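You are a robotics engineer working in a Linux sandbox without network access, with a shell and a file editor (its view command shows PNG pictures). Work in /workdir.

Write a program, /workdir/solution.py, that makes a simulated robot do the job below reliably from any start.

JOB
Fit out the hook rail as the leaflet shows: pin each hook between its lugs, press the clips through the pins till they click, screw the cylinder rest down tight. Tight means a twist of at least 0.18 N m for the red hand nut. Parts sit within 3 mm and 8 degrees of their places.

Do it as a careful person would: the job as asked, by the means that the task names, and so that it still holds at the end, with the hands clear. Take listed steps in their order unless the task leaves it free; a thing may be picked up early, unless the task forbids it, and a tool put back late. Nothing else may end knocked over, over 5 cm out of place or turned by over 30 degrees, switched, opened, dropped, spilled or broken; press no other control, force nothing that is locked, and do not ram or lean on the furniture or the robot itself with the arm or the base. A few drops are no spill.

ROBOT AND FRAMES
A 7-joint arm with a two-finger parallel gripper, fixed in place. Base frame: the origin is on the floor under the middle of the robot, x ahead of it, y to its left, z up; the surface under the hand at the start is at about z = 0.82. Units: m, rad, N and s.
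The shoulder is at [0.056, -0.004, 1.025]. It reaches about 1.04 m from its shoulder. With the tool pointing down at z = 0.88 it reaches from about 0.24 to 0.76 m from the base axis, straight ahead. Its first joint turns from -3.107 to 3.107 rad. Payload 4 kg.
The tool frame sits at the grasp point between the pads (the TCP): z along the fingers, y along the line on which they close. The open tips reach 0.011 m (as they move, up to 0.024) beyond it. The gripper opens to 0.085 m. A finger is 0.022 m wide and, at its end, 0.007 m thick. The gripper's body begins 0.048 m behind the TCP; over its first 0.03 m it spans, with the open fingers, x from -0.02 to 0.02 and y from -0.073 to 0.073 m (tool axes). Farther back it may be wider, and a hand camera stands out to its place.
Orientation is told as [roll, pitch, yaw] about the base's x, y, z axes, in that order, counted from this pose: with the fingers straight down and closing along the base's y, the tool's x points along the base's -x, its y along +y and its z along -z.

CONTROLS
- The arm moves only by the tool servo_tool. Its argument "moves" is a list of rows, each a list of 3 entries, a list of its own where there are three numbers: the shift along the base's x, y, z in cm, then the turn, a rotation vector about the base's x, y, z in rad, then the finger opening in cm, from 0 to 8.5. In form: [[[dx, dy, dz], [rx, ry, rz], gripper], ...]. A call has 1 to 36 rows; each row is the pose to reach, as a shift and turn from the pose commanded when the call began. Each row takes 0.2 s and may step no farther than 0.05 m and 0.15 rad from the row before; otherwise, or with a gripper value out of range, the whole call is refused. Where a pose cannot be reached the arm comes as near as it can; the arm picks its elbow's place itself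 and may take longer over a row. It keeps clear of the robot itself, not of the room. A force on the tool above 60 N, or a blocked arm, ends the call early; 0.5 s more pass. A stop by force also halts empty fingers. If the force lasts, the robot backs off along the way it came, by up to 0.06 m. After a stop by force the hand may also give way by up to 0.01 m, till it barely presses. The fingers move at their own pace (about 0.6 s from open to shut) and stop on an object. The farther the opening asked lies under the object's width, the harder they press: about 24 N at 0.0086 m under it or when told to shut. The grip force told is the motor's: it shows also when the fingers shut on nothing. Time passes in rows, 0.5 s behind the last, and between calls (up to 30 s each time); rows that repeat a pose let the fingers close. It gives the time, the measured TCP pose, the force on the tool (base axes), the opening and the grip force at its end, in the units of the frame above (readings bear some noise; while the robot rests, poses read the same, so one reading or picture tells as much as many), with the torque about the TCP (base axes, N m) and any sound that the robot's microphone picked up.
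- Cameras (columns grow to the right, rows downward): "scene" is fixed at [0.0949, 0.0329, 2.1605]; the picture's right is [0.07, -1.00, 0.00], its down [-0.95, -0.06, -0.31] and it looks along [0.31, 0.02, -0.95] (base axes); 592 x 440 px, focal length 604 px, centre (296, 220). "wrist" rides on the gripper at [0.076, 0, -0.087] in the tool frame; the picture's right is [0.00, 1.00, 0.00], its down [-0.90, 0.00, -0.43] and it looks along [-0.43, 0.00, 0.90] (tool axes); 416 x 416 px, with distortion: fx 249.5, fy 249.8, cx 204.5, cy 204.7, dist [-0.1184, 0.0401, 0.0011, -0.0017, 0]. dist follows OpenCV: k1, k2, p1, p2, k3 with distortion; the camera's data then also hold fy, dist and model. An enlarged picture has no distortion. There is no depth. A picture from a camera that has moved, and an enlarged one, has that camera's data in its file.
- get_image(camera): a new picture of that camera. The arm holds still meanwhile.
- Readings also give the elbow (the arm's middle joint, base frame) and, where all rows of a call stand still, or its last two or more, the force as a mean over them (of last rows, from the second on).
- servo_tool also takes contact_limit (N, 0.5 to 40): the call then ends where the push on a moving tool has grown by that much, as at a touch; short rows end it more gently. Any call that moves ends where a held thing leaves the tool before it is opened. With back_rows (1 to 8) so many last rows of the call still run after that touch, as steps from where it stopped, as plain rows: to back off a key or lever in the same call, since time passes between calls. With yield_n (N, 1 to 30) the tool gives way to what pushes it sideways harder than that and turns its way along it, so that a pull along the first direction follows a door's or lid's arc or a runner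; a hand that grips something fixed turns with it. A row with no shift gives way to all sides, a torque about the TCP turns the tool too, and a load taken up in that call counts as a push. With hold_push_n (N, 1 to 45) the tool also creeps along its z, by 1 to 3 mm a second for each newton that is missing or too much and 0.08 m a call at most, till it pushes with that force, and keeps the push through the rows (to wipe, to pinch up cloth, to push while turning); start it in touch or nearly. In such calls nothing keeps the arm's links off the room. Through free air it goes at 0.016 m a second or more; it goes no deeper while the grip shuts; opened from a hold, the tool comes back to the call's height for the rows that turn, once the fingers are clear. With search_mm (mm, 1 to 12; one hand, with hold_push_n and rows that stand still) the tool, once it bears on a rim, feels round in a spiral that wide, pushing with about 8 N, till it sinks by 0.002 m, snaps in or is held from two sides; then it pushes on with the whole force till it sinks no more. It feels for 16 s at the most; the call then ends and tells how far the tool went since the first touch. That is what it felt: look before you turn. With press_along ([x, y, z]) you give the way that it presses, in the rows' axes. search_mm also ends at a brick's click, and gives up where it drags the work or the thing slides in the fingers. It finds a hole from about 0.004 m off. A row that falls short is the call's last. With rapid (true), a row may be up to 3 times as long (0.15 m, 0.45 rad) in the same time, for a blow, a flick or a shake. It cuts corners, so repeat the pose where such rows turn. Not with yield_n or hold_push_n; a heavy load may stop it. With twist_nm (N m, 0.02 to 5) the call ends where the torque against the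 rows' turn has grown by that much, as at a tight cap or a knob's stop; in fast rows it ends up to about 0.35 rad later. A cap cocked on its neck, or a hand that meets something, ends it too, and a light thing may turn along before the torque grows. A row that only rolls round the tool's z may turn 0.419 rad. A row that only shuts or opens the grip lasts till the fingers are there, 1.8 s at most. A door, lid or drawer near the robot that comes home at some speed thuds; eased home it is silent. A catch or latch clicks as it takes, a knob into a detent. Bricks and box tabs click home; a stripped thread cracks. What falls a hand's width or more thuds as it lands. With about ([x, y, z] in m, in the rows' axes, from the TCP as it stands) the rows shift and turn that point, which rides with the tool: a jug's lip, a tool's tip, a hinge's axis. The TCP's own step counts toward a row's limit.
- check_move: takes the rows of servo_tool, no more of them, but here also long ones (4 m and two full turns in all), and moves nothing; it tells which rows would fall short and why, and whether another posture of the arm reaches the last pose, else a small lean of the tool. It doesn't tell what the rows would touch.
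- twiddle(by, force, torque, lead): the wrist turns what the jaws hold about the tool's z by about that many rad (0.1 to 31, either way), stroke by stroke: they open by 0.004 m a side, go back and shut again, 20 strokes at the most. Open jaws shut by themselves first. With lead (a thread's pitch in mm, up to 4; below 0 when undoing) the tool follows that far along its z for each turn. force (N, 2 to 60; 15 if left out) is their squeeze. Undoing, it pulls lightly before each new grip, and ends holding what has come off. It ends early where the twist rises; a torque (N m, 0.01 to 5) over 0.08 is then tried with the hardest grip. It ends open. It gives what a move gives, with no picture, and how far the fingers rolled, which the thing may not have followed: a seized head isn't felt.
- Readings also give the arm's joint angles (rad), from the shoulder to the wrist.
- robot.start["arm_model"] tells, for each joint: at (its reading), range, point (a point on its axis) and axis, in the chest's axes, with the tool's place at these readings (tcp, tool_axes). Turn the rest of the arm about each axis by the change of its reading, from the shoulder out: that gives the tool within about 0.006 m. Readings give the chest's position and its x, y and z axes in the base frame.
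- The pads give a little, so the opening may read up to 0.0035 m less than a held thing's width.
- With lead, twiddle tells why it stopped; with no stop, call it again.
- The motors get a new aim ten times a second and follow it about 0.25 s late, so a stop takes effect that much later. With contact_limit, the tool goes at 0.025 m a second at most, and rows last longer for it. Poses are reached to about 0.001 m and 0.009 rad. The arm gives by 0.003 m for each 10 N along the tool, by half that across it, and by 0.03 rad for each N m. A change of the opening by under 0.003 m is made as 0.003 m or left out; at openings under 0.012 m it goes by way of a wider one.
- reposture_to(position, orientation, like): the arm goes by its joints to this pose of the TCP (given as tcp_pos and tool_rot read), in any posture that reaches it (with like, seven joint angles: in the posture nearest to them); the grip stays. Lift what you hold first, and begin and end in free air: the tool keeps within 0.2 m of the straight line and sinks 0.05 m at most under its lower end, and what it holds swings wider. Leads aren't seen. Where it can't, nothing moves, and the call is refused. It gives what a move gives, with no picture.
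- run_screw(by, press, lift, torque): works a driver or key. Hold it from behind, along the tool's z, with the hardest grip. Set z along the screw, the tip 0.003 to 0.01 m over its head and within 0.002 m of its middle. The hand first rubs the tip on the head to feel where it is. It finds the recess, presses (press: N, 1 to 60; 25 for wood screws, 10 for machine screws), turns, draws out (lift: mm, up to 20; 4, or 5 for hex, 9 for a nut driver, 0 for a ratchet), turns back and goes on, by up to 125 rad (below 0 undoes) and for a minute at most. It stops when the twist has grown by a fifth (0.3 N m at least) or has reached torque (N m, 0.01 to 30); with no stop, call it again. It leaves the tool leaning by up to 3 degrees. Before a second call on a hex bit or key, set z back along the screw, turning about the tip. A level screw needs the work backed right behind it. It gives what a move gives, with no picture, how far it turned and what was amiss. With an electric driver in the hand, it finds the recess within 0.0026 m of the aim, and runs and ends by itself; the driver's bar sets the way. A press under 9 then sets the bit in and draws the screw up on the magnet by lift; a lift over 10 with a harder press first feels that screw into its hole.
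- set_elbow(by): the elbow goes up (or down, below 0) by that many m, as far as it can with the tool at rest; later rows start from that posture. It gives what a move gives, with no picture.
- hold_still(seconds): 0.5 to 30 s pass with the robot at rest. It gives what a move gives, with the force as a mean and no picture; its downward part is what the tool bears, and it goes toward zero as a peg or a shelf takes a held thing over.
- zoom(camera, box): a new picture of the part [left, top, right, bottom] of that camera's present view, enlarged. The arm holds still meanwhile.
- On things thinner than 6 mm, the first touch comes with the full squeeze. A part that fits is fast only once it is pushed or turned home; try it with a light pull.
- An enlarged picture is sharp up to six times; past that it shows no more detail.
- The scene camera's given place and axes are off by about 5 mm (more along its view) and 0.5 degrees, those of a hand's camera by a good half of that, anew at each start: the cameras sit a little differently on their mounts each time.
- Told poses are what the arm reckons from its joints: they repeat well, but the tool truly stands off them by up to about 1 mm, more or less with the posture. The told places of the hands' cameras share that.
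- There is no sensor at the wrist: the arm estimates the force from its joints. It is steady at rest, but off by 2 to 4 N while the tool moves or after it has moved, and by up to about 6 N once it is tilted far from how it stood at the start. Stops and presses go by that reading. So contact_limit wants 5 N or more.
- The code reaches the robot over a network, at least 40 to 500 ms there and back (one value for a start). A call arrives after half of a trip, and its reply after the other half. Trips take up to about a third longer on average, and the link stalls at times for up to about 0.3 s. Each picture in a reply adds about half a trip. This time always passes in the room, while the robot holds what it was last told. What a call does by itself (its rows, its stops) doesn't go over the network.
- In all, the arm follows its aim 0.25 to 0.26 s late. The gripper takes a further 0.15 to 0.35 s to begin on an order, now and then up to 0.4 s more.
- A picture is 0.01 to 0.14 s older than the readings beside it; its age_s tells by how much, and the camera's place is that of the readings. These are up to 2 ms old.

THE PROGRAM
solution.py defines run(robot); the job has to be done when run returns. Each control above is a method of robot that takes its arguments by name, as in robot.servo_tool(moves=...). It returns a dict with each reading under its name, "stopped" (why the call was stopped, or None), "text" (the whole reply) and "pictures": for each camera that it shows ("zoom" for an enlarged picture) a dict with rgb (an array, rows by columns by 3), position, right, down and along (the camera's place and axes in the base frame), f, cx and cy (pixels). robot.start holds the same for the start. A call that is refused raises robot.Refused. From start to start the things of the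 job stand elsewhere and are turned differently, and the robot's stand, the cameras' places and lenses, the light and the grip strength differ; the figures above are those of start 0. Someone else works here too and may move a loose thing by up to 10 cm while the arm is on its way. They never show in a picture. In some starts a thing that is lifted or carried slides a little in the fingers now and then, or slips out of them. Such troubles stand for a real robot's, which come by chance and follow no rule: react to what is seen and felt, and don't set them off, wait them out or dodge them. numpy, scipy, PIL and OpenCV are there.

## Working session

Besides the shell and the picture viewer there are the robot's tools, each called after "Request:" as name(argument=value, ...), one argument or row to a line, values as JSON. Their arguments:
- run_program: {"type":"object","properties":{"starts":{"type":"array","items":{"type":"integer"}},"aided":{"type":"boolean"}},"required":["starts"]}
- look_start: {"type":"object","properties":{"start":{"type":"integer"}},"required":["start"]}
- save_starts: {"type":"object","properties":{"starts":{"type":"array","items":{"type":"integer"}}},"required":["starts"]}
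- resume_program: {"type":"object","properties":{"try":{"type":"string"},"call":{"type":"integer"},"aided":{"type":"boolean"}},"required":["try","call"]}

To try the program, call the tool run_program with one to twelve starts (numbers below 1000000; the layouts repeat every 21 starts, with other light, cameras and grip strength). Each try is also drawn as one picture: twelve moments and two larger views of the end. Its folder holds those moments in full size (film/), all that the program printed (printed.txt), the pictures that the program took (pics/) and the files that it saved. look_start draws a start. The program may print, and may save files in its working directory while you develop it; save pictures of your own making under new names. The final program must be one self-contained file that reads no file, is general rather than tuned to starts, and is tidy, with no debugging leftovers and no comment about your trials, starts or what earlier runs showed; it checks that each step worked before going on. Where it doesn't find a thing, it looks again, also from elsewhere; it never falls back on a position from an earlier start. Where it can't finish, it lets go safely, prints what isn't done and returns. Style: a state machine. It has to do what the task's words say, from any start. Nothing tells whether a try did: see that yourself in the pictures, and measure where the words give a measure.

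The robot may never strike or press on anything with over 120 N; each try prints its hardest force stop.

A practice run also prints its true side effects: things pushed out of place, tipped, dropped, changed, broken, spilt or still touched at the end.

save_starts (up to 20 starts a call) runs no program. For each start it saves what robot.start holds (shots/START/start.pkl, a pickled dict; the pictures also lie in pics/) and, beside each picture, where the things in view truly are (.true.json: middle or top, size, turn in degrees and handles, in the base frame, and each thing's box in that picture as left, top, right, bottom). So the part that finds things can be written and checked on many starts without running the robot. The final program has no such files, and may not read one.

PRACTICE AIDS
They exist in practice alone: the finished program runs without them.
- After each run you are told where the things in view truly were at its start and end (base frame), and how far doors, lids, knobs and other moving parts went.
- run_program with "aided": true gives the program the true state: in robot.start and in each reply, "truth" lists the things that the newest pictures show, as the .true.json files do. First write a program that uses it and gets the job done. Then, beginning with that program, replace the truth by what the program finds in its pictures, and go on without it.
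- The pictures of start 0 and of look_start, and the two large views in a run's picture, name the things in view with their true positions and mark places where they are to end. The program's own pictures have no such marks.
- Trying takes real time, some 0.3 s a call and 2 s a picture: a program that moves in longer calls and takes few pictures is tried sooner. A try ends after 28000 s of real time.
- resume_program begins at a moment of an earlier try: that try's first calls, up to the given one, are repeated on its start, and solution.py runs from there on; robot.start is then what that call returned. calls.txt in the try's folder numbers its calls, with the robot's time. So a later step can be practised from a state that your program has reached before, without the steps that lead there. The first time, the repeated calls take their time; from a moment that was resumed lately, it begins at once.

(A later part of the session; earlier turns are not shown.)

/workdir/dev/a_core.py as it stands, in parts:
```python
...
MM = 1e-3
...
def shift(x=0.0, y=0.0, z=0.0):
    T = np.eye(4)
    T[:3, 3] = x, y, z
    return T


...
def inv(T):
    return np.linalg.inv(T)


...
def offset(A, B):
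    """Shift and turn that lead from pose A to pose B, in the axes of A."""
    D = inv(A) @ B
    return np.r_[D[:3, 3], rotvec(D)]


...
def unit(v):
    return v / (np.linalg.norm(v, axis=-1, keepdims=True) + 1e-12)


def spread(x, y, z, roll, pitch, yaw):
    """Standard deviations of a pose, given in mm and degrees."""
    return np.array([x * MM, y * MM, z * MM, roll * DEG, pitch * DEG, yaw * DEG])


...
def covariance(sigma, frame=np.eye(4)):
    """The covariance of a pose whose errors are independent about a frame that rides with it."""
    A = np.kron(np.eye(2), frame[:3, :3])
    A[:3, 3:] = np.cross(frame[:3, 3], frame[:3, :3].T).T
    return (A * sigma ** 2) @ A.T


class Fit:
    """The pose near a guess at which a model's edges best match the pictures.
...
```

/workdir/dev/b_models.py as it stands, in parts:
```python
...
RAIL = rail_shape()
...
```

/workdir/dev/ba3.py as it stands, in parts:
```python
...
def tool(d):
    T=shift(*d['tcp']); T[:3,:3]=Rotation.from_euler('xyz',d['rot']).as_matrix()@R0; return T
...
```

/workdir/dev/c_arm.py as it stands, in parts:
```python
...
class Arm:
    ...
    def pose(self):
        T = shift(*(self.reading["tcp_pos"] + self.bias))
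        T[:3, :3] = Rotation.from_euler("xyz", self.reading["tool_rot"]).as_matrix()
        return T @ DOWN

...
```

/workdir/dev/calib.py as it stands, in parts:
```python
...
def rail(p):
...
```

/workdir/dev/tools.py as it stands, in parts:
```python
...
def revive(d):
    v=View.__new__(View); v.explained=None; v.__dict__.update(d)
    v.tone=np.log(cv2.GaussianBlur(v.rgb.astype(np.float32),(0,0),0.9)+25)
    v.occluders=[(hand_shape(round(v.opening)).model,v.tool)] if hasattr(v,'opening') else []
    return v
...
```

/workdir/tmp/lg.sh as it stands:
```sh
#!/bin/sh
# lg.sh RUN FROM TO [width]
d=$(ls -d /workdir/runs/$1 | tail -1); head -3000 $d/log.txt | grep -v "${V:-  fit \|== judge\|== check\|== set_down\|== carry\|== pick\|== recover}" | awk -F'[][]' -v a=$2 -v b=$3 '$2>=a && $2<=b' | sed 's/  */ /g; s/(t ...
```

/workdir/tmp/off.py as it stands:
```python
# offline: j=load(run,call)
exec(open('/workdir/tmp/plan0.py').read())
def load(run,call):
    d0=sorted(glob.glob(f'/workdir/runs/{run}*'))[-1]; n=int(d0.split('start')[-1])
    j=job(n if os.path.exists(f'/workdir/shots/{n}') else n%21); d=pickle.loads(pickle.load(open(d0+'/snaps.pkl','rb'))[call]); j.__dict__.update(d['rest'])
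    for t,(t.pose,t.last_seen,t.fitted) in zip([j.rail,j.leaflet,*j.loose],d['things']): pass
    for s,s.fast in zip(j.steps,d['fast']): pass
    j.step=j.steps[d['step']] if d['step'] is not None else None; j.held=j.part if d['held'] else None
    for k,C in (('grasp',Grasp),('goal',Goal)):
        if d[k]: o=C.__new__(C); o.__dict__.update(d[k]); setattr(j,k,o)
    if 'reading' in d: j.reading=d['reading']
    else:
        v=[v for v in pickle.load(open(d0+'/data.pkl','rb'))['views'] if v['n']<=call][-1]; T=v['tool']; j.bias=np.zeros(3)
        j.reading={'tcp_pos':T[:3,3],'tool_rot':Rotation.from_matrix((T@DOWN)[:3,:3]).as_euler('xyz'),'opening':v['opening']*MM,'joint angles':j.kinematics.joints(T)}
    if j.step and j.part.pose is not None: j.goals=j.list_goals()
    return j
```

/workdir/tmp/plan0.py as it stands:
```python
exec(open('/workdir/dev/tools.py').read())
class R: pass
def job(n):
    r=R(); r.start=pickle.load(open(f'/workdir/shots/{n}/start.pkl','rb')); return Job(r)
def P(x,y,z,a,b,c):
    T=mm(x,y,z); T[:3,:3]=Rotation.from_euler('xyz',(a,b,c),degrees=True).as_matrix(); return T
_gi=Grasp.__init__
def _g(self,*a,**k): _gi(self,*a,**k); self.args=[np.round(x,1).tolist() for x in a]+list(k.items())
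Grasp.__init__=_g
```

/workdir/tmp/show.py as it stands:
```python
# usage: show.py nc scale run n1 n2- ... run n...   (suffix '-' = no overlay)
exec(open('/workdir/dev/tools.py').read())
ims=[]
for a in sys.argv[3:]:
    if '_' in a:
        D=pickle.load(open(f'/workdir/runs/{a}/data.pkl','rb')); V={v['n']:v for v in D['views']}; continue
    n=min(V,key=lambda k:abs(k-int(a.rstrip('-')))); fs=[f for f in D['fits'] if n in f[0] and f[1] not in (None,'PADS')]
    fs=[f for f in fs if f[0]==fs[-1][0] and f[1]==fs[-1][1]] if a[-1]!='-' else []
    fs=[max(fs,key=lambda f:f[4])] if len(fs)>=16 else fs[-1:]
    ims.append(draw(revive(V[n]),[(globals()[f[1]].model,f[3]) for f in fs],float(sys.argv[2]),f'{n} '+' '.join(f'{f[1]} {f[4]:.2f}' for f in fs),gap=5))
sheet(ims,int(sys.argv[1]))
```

```bash
cd /workdir; python3 tmp/show.py 4 0.75 031_start2 232 236 239 244 248 256 271 278 032_start8 509- 511- 656- 658-
```

```text
(no output)
```

View /workdir/tmp/a.png

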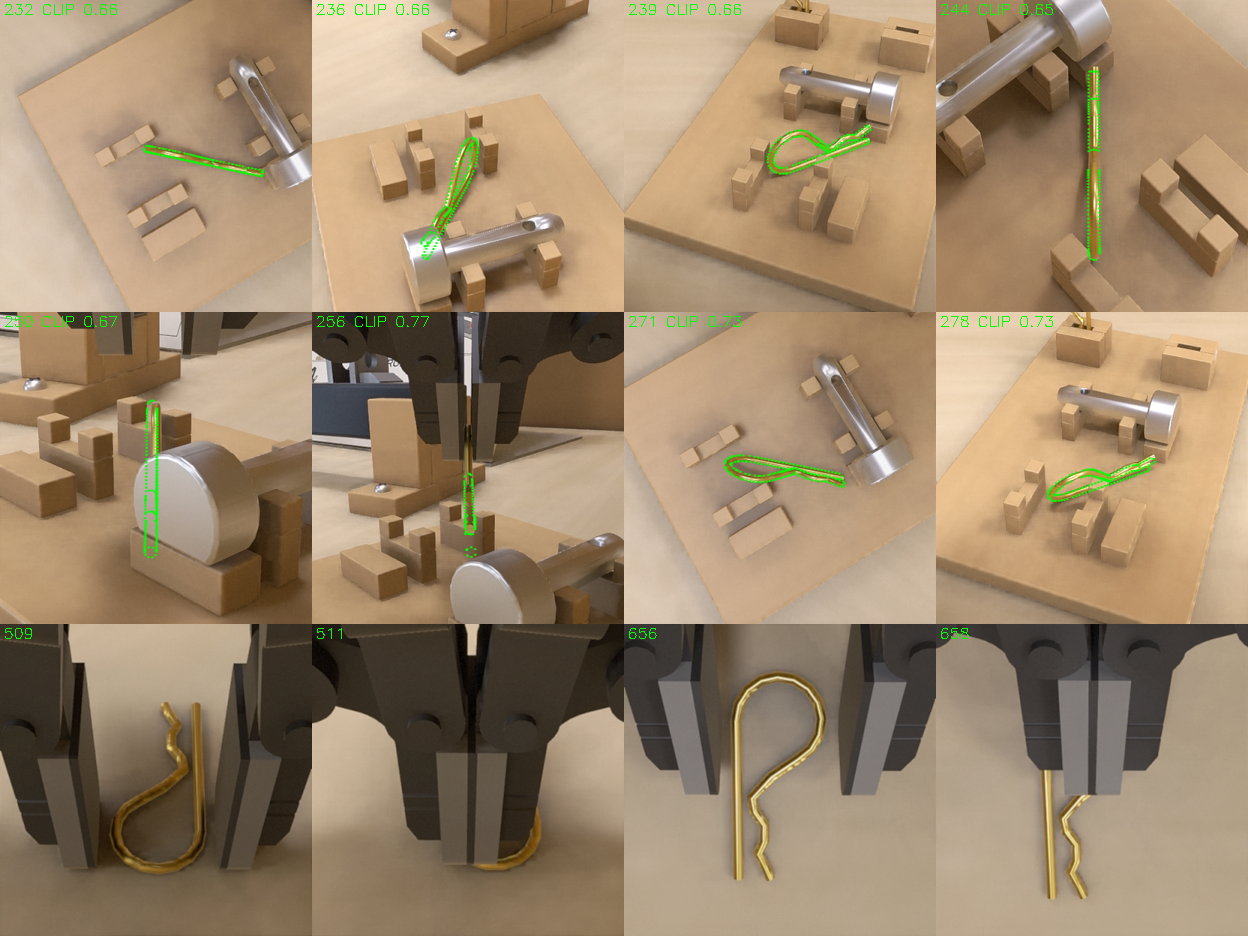

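```bash
cd /workdir; export V="== judge\|== set_down\|== recover\|part vs\|joints\|set_elbow\|fit CLIP"; tmp/lg.sh 031_start3 404 470 150 | head -24; export V="  fit \|== judge\|== set_down\|== recover\|joints\|set_elbow\|== check\|== carry\|== pick\|fitted False\|touch"; echo; tmp/lg.sh 031_start5 60 700 140 | grep -v "hold change \[ *-\?[01]\.[0-9]* *-\?[01]\.[0-9]* *-\?[01]\.[0-9]* " | head -80
```

```text
[404] {'cl': 6} stop: row 29: touch {} F [-1. -2.5 2.7] w 2.4
[406] == find left pin t 887
[421] fit PIN [412, 414, 421] 0.54 363 d [ 0.01 0.01 -0.02 -1.16 0.03 0.03]
[421] fit PIN [412, 414, 421] 0.55 340 d [-0.05 -0.06 -0.11 -0.03 -0.42 0.3 ]
[421] fit PIN [412, 414, 421] 0.56 356 d [-0.01 0.06 -0.03 -0.44 -0.03 -0.11]
[421] fit PIN [412, 414, 421] 0.63 328 d [ 0. -0.06 0.04 -0.05 0.03 0.05]
[421] fit PIN [412, 414, 421] 0.61 331 d [ 0.01 -0.01 0.04 0.56 -0.01 -0.06]
[421] fit PIN [412, 414, 421] 0.61 334 d [-0.01 0.02 0.03 -0.07 0.1 -0.12]
[421] fit PIN [412, 414, 421] 0.62 335 d [ 0.02 -0.04 0.02 0.32 -0.05 0.05]
[421] fit PIN [412, 414, 421] 0.66 345 d [ 0.01 -0.05 0.03 -0.81 0.01 0.1 ]
[421] discern left pin [412, 414, 421] [625. 286. 901.] q [0.66, 0.63, 0.62, 0.61] None 8.1 s
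[424] changes 424 vs 32 [(172, [130, 73])]
[436] fit PIN [426, 428, 436] 0.51 298 d [ 0.05 -0. -0.01 0.09 -0.08 -0.06]
[436] fit PIN [426, 428, 436] 0.59 287 d [-0.92 0.64 0.22 3.17 0.3 -0. ]
[436] fit PIN [426, 428, 436] 0.56 297 d [-0.03 0.02 -0.04 -0.11 0.06 -0.24]
[436] fit PIN [426, 428, 436] 0.58 282 d [-0. 0.04 -0.02 0.97 0.02 0.01]
[436] fit PIN [426, 428, 436] 0.59 294 d [ 0.03 -0. -0. 0.42 -0.02 0.05]
[436] fit PIN [426, 428, 436] 0.58 294 d [-0.05 0.18 0.01 0.71 0.13 -0.38]
[436] fit PIN [426, 428, 436] 0.64 299 d [-0.01 0.05 0.08 -0.43 0.14 -0.09]
[436] fit PIN [426, 428, 436] 0.63 298 d [-0. 0.02 0.02 0.84 0.06 0. ]
[436] discern left pin [426, 428, 436] [623. 268. 896.] q [0.64, 0.63, 0.59, 0.59] None 8.1 s
[438] changes 438 vs 54 [(47, [339, 372]), (33, [143, 31]), (28, [388, 381])]
[451] fit PIN [441, 444, 451] 0.37 194 d [ 0.53 -0.76 0.87 -0.1 3.63 2.61]
[451] fit PIN [441, 444, 451] 0.33 169 d [ 0.09 0.2 0.35 -0.01 0.96 -0.58]

[62] grasp [[0, -8, 68], 12, 0.0, -90, ('lean', 0), ('depth', 27)] gap 24 slant 0 0.0 s
[79] part vs goal [ 0.37 -0.16 -1.07 -0.17 -0.21 0.05]
[91] seat miss [ 0.45 0.17 -0.24 0.16 0. -0.45] fitted True
[91] == find left pin t 171
[99] grasp [[-4.9, 0.0, 0.0], 22.0, 1.0, 0, 0, -3, 10, 4.5] gap 34 slant 3 0.4 s
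[107] hold change [-1.67 0.25 2.02 -2.56 -0.13 0.11] w 21.7 grip 43.5 q 0.75
[122] part vs goal [-30.81 -0.62 -0.19 0.17 0.71 0.21]
[122] >> feel_round 
[123] {} F [-5.33 7.4 0.86] w 21.7
[124] {} F [-1.66 4.78 -1.7 ] w 21.7
[125] !! TROUBLE the left pin stuck 31 mm before its seat
[136] {'cl': 10} F [-0.6 5.3 0.4] w 21.7
[137] {'cl': 10} F [-3.37 11.71 -2.22] w 21.7
[137] part vs goal [ 0.85 0.11 -0.67 -0.03 0.38 0.5 ]
[152] seat miss [-0.72 0.06 0.06 -2.86 0.18 0.25] fitted True
[152] == find left clip t 294
[159] grasp [[0.0, 9.4, 37.8], 21.3, 0.1, 180, 0, -7, 8, 15] gap 33 slant 7 0.0 s
[177] part vs goal [-0.8 0.17 0.52 -0.04 0.48 -0.12]
[177] == press left clip t 348
[178] {} F [ 0.66 -1.19 9.71] w 21.3
[179] {} F [ 0.39 -2.08 12.49] w 21.3
[180] {} F [ 0.08 -2.81 15.16] w 21.3
[181] {} stop: None {'heard': 'snap'} F [-0.35 -3.28 16.06] w 21.3
[182] {} F [-0.53 -0.93 5.52] w 21.3
[196] seat miss [-0.65 -0.21 -0.05 -2.7 0.4 -0.49] fitted True
[196] == find hose hook t 385
[204] grasp [[0, -5, 37], 12, 0.0, -90, ('lean', 0), ('depth', 21)] gap 24 slant 0 0.0 s
[222] part vs goal [-0.1 -0.34 25.51 -0.09 -0.01 0.28]
[222] >> feel_round 
[223] {} F [-0.73 -0.09 9.72] w 12.0
[224] {} F [-1.06 0.26 4.9 ] w 12.0
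[225] !! TROUBLE the hose hook stuck 26 mm before its seat
[233] part vs goal [ 0.08 -0.15 -0.27 -0.08 0.04 0.02]
[245] seat miss [-0.34 -0.8 0.09 -0.16 -0.31 -0.84] fitted True
[245] == find right pin t 478
[252] grasp [[19, 0, 0], 10.0, 3.0, 0, 45, -35, -6.5, 4.5] gap 22 slant 37 4.2 s
[261] goal cost 30
[263] {} stop: row 10: the held thing left the tool {} F [4. 1.5 2.3] w 0.0
[263] !! TROUBLE the arm stopped (stopped in row 10: the held thing left the tool)
[264] == find hose hook t 520
[277] seat miss [-0.41 -0.92 -0.22 -0.08 -0.11 -0.97] fitted True
[277] == find right pin t 545
[279] changes 279 vs 33 [(192, [307, 284]), (45, [257, 291]), (17, [116, 95])]
[289] discern right pin [282, 286, 289] [377. 356. 830.] q [0.55, 0.55, 0.54, 0.54] [378.34 355.77 828.84 8.27 -20.2 156.09] 6.3 s
[294] grasp [[19, 0, 0], 10.0, 3.6, 180, 0, -15, -7.8, 3.2] gap 22 slant 4 2.8 s
[305] goal cost 10
[310] goal cost 10
[314] {'cl': 5} F [1.2 0.82 5.65] w 10.1
[314] part vs goal [-0.01 -0.29 -1.27 -0.09 -0.02 0.14]
[326] grasp [[-4.9, 0.0, 0.0], 22.0, 1.0, 0, 0, -3, 10, 4.5] gap 34 slant 1 0.2 s
[335] {'cl': 15} stop: row 5: the held thing left the tool {} F [0.6 1. 2.7] w 0.0
[335] !! TROUBLE the arm stopped (stopped in row 5: the held thing left the tool)
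[336] == find hose hook t 676
[349] seat miss [-0.29 -0.7 0.04 -0.12 -0.24 -0.88] fitted True
[349] == find right pin t 701
[351] changes 351 vs 33 [(247, [87, 286]), (73, [129, 258]), (20, [48, 318])]
[365] discern right pin [354, 360, 365] [212. 453. 830.] q [0.62, 0.62, 0.62, 0.62] [203.62 450.75 825.78 7.24 2.38 2.82] 8.3 s
[369] grasp [[-4.9, 0.0, 0.0], 22.0, 1.0, 0, 0, -3, 10, 4.5] gap 34 slant 1 0.1 s
[378] hold change [-1.86 -0.61 2.58 0.06 -1.47 -0.66] w 21.7 grip 43.6 q 0.75
[390] {'cl': 10} F [ 7.03 -4.72 -1.7 ] w 21.7
[390] part vs goal [ 1.32 -0.28 -0.51 0.58 0.18 -0.36]
[400] seat miss [-0.62 -0.05 -0.42 -4.12 0.48 0.14] fitted True
[400] == find right clip t 813
[407] grasp [[0.0, 9.4, 37.8], 21.3, 0.1, 180, 0, -7, 8, 15] gap 33 slant 7 0.0 s
[427] part vs goal [-0.4 -0.62 0.47 -0.18 -0.33 -0.21]
[427] == press right clip t 875
[428] {} F [-2.59 -1.34 11.65] w 21.3
[429] {} F [-1.63 -0.97 12.63] w 21.3
[430] {} stop: None {'heard': 'snap'} F [-2.23 -0.53 14.09] w 21.3
[431] {} F [-1.2 1.64 4.94] w 21.3
[439] seat miss [-0.29 -0.96 0.12 -1.58 -0.23 -0.64] fitted True
[439] == find cylinder rest t 898
[448] grasp [[0.0, -33.9, 12.0], 3.2, 0.0, 180, ('lean', 0), ('depth', 6.5)] gap 15 slant 0 0.1 s
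[468] part vs goal [ 0.36 0.16 -0.03 0.21 -0.01 -0.09]
[483] seat miss [ 0.55 0.07 -0.54 0.05 -0.1 -0.3 ] fitted True
[483] == find hand nut t 982
[490] grasp [[0, 0, 14], 26.5, 0.0, 180, 0, 0, ('depth', 11)] gap 38 slant 1 0.1 s
[507] part vs goal [-0.35 0.27 7.08 -0.09 -0.34 -0.05]
[507] == tighten hand nut t 1028
[510] call twiddle {'by': 12.5, 'force': 20, 'torque': 0.3, 'lead': 1.25} stop: None {'fingers rolled': 12.497, 'strokes': 5} F [0.09 0.11 1
```

```bash
cd /workdir; cat > tmp/t2.py <<'EOF'
exec(open('/workdir/tmp/off.py').read())
for run in sys.argv[1:]:
    S=pickle.load(open(f'/workdir/runs/{run}/snaps.pkl','rb')); D=pickle.load(open(f'/workdir/runs/{run}/data.pkl','rb')); V={v['n']:v for v in D['views']}
    for c in sorted(S):
        d=pickle.loads(S[c])
        if d['state']!='set_down' or d['goal']['cost']>0 or c not in V: continue
        j=load(run,c); v=revive(V[c]); p=j.part
        others=[(t.shape.model,t.pose) for t in j.loose if t.fitted]+[(p.shape.model,v.tool@j.hold)]
        frame=inv(j.rail.pose)@shift(*j.goal.pose[:3,3])
        f=Fit([v],RAIL.model,j.rail.pose,covariance(spread(.7,.7,.7,.15,.15,.15),frame),others,30)
        print(run[-7:],c,f'{p.name:14}',round(f.quality,2),f.count,offset(j.rail.pose@frame@inv(shift(*frame[:3,3])) @shift(*frame[:3,3]),f.pose@frame)[:3]/MM @ frame[:3,:3].T,'sight',unit(v.eye-j.goal.pose[:3,3])@j.rail.pose[:3,:3])
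EOF
python3 tmp/t2.py 031_start5 031_start1 031_start3
```

```text
_start5 72 cylinder hook  0.67 590 [-0.26  0.17 -0.09] sight [0.   0.34 0.94]
_start5 115 left pin       0.7 258 [-0.07 -0.06 -0.49] sight [-0.79  0.03  0.62]
_start5 129 left pin       0.74 260 [-0.29 -0.18 -0.31] sight [-0.82  0.01  0.57]
_start5 174 left clip      0.78 649 [-0.27  0.27 -0.56] sight [0.53 0.05 0.85]
_start5 217 hose hook      0.67 603 [0.51 0.16 0.34] sight [0.01 0.39 0.92]
_start5 228 hose hook      0.66 597 [ 0.09  0.22 -0.13] sight [0.02 0.39 0.92]
_start5 385 right pin      0.73 268 [ 0.88 -0.    0.52] sight [ 0.78 -0.01  0.63]
_start5 423 right clip     0.78 572 [ 0.34 -0.1  -0.38] sight [-0.53 -0.06  0.84]
_start5 465 cylinder rest  0.83 200 [-0.32 -0.06 -0.09] sight [ 0.45 -0.21  0.87]
_start5 504 hand nut       0.65 260 [ 0.13 -0.03  0.01] sight [ 0.33 -0.34  0.88]
_start1 71 cylinder hook  0.72 601 [ 0.05  0.38 -0.04] sight [-0.    0.32  0.95]
_start1 112 left pin       0.76 282 [-0.    0.08 -0.37] sight [-0.84  0.02  0.55]
_start1 147 left clip      0.82 623 [-0.19 -0.01 -0.2 ] sight [0.51 0.06 0.86]
_start1 184 hose hook      0.67 573 [0.01 0.29 0.16] sight [-0.01  0.38  0.93]
_start1 473 right pin      0.74 239 [ 0.83 -0.15  0.11] sight [0.79 0.01 0.61]
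_start1 510 right clip     0.77 549 [ 0.15 -0.12 -0.12] sight [-0.52 -0.16  0.84]
_start1 551 cylinder rest  0.79 153 [ 0.13 -0.22  0.09] sight [ 0.44 -0.21  0.87]
_start1 613 hand nut       0.79 270 [ 0.15 -0.16 -0.09] sight [ 0.33 -0.32  0.89]
_start3 78 cylinder hook  0.71 586 [-0.   -0.04 -0.01] sight [0.01 0.33 0.94]
_start3 111 left pin       0.75 321 [ 0.06  0.27 -0.4 ] sight [-0.79 -0.    0.61]
```

```bash
cd /workdir; export V="  fit \|== judge\|== set_down\|== recover\|part vs\|joints\|set_elbow\|== find\|== carry\|== check\|changes\|hold change"; tmp/lg.sh 031_start8 1080 1250 150 | head -50
```

```text
[1081] discern right clip [1076, 1078, 1081] [ 347. -363. 830.] q [0.72, 0.72, 0.72, 0.72] [ 339.36 -352.53 819.59 80.16 -88.83 57.97] 7.4 s
[1086] seat miss [ 339.34 -352.26 821.01 -141.79 -89.74 -79.91] fitted False
[1086] == pick right clip t 2461
[1086] grasp [[0, 6, 24], 48.2, 9.2, 180, -90, 270, -10.2, 0.8] gap 55 slant 0 0.2 s
[1093] {} F [0.91 1.08 7.71] w 0.0
[1093] !! TROUBLE the fingers did not close on the right clip as they should
[1110] discern right clip [1103, 1107, 1110] [ 296. -434. 851.] q [0.26, 0.23, 0.22, 0.22] None 7.3 s
[1122] discern right clip [1115, 1119, 1122] [ 351. -365. 830.] q [0.73, 0.73, 0.73, 0.73] [ 346.69 -356.09 820.89 -103.4 -88.27 -123.02] 6.2 s
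[1126] seat miss [ 346.26 -356.1 819.54 93.83 -87.77 39.67] fitted False
[1126] == pick right clip t 2563
[1126] == drag right clip t 2563
[1131] {'cl': 6} stop: row 7: touch {} F [0.4 0.2 0.7] w 0.0
[1154] discern right clip [1147, 1151, 1154] [ 296. -421. 851.] q [0.38, 0.34, 0.34, 0.34] None 6.5 s
[1164] discern right clip [1159, 1161, 1164] [ 353. -364. 830.] q [0.7, 0.7, 0.7, 0.7] [ 347.63 -354.75 820.84 -93.19 -86.59 -133.22] 6.1 s
[1168] seat miss [ 347.57 -354.79 819.88 98.62 -89.69 34.98] fitted False
[1168] == pick right clip t 2675
[1168] == drag right clip t 2675
[1173] {'cl': 6} stop: row 6: touch {} F [-0.1 -0.8 -0.5] w 0.0
[1197] discern right clip [1189, 1194, 1197] [ 295. -421. 851.] q [0.35, 0.33, 0.31, 0.31] None 8.1 s
[1207] discern right clip [1202, 1204, 1207] [ 354. -363. 830.] q [0.72, 0.72, 0.72, 0.72] [ 348.46 -353.65 820.01 115.51 -89.67 18.17] 7.2 s
[1212] seat miss [ 347.95 -353.38 820.69 -107.17 -89.52 -118.98] fitted False
[1212] == pick right clip t 2798
[1212] == drag right clip t 2798
[1216] {'cl': 6} stop: row 7: touch {} F [ 1.2 -0.1 0.5] w 0.0
```

```bash
cd /workdir; grep "changes\|  grasp" runs/031_start8/log.txt | awk -F'[][]' '$2>440' | sed 's/  */ /g' | cut -c1-120 | head -60
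```

```text
[452] changes 452 vs 32 [(103, [255, 278]), (17, [259, 233]), (14, [276, 318])]
[466] grasp [[0, 6, 24], 48.2, 9.2, 0, 90, 90, 10.2, 0.8] gap 55 slant 0 0.2 s
[493] grasp [[0.0, 9.4, 37.8], 21.3, 7.6, 180, 0, 270, 0.0, 0.8] gap 33 slant 1 0.2 s
[517] changes 517 vs 37 [(143, [296, 250]), (29, [321, 214]), (18, [265, 281])]
[532] grasp [[0.0, 9.4, 37.8], 21.3, 7.8, 180, 0, 330, 10.2, 0.8] gap 33 slant 60 0.2 s
[562] changes 562 vs 37 [(160, [314, 227]), (32, [345, 196]), (23, [278, 252])]
[576] grasp [[0.0, 9.4, 37.8], 21.3, 7.6, 0, 0, 90, 0.0, 0.8] gap 33 slant 0 0.1 s
[603] grasp [[0.0, 9.4, 37.8], 21.3, 7.6, 0, 0, 90, 0.0, 0.8] gap 33 slant 1 0.2 s
[623] grasp [[0.0, 9.4, 37.8], 21.3, 7.6, 0, 0, 90, 0.0, 0.8] gap 33 slant 1 0.2 s
[652] changes 652 vs 37 [(145, [289, 244]), (28, [311, 206]), (24, [259, 276])]
[666] grasp [[0.0, 9.4, 37.8], 21.3, 7.8, 180, 0, 330, 10.2, 0.8] gap 33 slant 60 0.2 s
[695] changes 695 vs 37 [(156, [328, 221]), (31, [346, 261]), (26, [319, 178])]
[708] grasp [[0.0, 9.4, 37.8], 21.3, 7.8, 180, 0, 330, 10.2, 0.8] gap 33 slant 60 0.2 s
[728] changes 728 vs 37 [(166, [348, 253]), (36, [361, 295]), (23, [339, 210])]
[741] grasp [[0.0, 9.4, 37.8], 21.3, 7.6, 0, 0, 90, 0.0, 0.8] gap 33 slant 2 0.2 s
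[770] grasp [[0.0, 9.4, 37.8], 21.3, 7.6, 0, 0, 90, 0.0, 0.8] gap 33 slant 0 0.2 s
[788] changes 788 vs 32 [(158, [127, 305]), (31, [153, 268]), (16, [95, 337])]
[802] grasp [[0.0, 9.4, 37.8], 21.3, 7.8, 0, 0, 45, -10.2, 0.8] gap 33 slant 45 0.2 s
[834] changes 834 vs 32 [(136, [149, 260]), (26, [181, 228]), (11, [112, 286])]
[850] grasp [[0.0, 9.4, 37.8], 21.3, 7.8, 0, 0, 45, -10.2, 0.8] gap 33 slant 45 0.2 s
[882] grasp [[0.0, 9.4, 37.8], 21.3, 7.8, 0, 0, 45, -10.2, 0.8] gap 33 slant 45 0.2 s
[918] changes 918 vs 32 [(135, [150, 249]), (50, [190, 228]), (44, [223, 186])]
[935] grasp [[0.0, 9.4, 37.8], 21.3, 7.8, 180, 0, 330, 10.2, 0.8] gap 33 slant 60 0.2 s
[966] changes 966 vs 32 [(109, [150, 245]), (28, [275, 109]), (20, [310, 138])]
[987] grasp [[0.0, 9.4, 37.8], 21.3, 7.8, 180, 0, 330, 10.2, 0.8] gap 33 slant 60 0.2 s
[1016] changes 1016 vs 32 [(71, [152, 238]), (25, [340, 151]), (23, [276, 92])]
[1037] grasp [[0.0, 9.4, 37.8], 21.3, 7.8, 180, 0, 330, 10.2, 0.8] gap 33 slant 60 0.2 s
[1073] changes 1073 vs 32 [(104, [219, 285]), (72, [286, 98]), (58, [319, 129])]
[1086] grasp [[0, 6, 24], 48.2, 9.2, 180, -90, 270, -10.2, 0.8] gap 55 slant 0 0.2 s
[1112] changes 1112 vs 32 [(80, [218, 281]), (72, [286, 96]), (63, [318, 128])]
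[1156] changes 1156 vs 32 [(83, [215, 280]), (81, [294, 103]), (71, [327, 134])]
[1199] changes 1199 vs 32 [(91, [214, 280]), (72, [287, 97]), (63, [320, 128])]
```

```bash
cd /workdir; awk -F'[][]' '$2>=918 && $2<=1075' runs/031_start8/log.txt | grep "call\|TROUBLE\|seat miss\|== pick" | sed 's/  */ /g' | cut -c1-150; ls runs/031_start8/pics/*.png | awk -F'[/_]' '$5>=915 && $5<=1075 {printf "%s ", $5}'; python3 - <<'EOF'
import cv2,glob,numpy as np
fs=sorted(glob.glob('/workdir/runs/031_start8/pics/*_zoom.png'),key=lambda f:int(f.split('/')[-1].split('_')[0]))
N=[int(f.split('/')[-1].split('_')[0]) for f in fs]
ims=[]
for n in (834,918,942,966,994,1016,1044,1073):
    k=int(np.argmin(np.abs(np.array(N)-n))); im=cv2.resize(cv2.imread(fs[k]),(312,312))[::-1,::-1].copy(); cv2.putText(im,str(N[k]),(3,14),0,.5,(0,255,0)); ims.append(im)
cv2.imwrite('/workdir/tmp/a.png',np.vstack([np.hstack(ims[:4]),np.hstack(ims[4:])]))
EOF
```

```text
[935] seat miss [ 408.05 -376.59 820.36 89.76 -89.3 -176.86] fitted False
[935] == pick right clip t 2081
[938] call set_elbow {'by': 0.4} stop: out of reach, approached as far as the arm can {'out of reach, approached as far as the arm can': 'row 1'} F [ 
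[944] call servo_tool {} stop: None {} F [-0.26 1.5 5.44] M [-0.18 0.26 -0.06] w 0.0
[944] !! TROUBLE the fingers did not close on the right clip as they should
[987] seat miss [ 407.08 -387.17 820.31 59.63 -89.91 -149.15] fitted False
[987] == pick right clip t 2214
[990] call set_elbow {'by': 0.4} stop: out of reach, approached as far as the arm can {'out of reach, approached as far as the arm can': 'row 1'} F [ 
[998] !! TROUBLE the fingers did not close on the right clip as they should
[1037] seat miss [ 404.53 -398.1 819.99 -15.4 -89.72 -81.13] fitted False
[1037] == pick right clip t 2340
[1040] call set_elbow {'by': 0.4} stop: out of reach, approached as far as the arm can {'out of reach, approached as far as the arm can': 'row 1'} F [
[1045] call servo_tool {} stop: None {} F [ 1.57 -0.69 5.05] M [-0.19 0.15 -0.26] w 33.6
[1046] call servo_tool {} stop: row 2: the held thing left the tool {} F [ 2.97 -0.18 6.3 ] M [ 0.15 0.21 -0.17] w 0.0
[1046] !! TROUBLE the fingers did not close on the right clip as they should
[1060] call set_elbow {'by': 0.4} stop: out of reach, approached as far as the arm can {'out of reach, approached as far as the arm can': 'row 1'} F [
1001 1004 1009 1020 1023 1027 1031 1034 1036 1039 1043 1048 1055 1057 1063 1075 915 917 924 935 938 940 945 947 950 959 970 973 978 982 985 987 990 994 999 
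```

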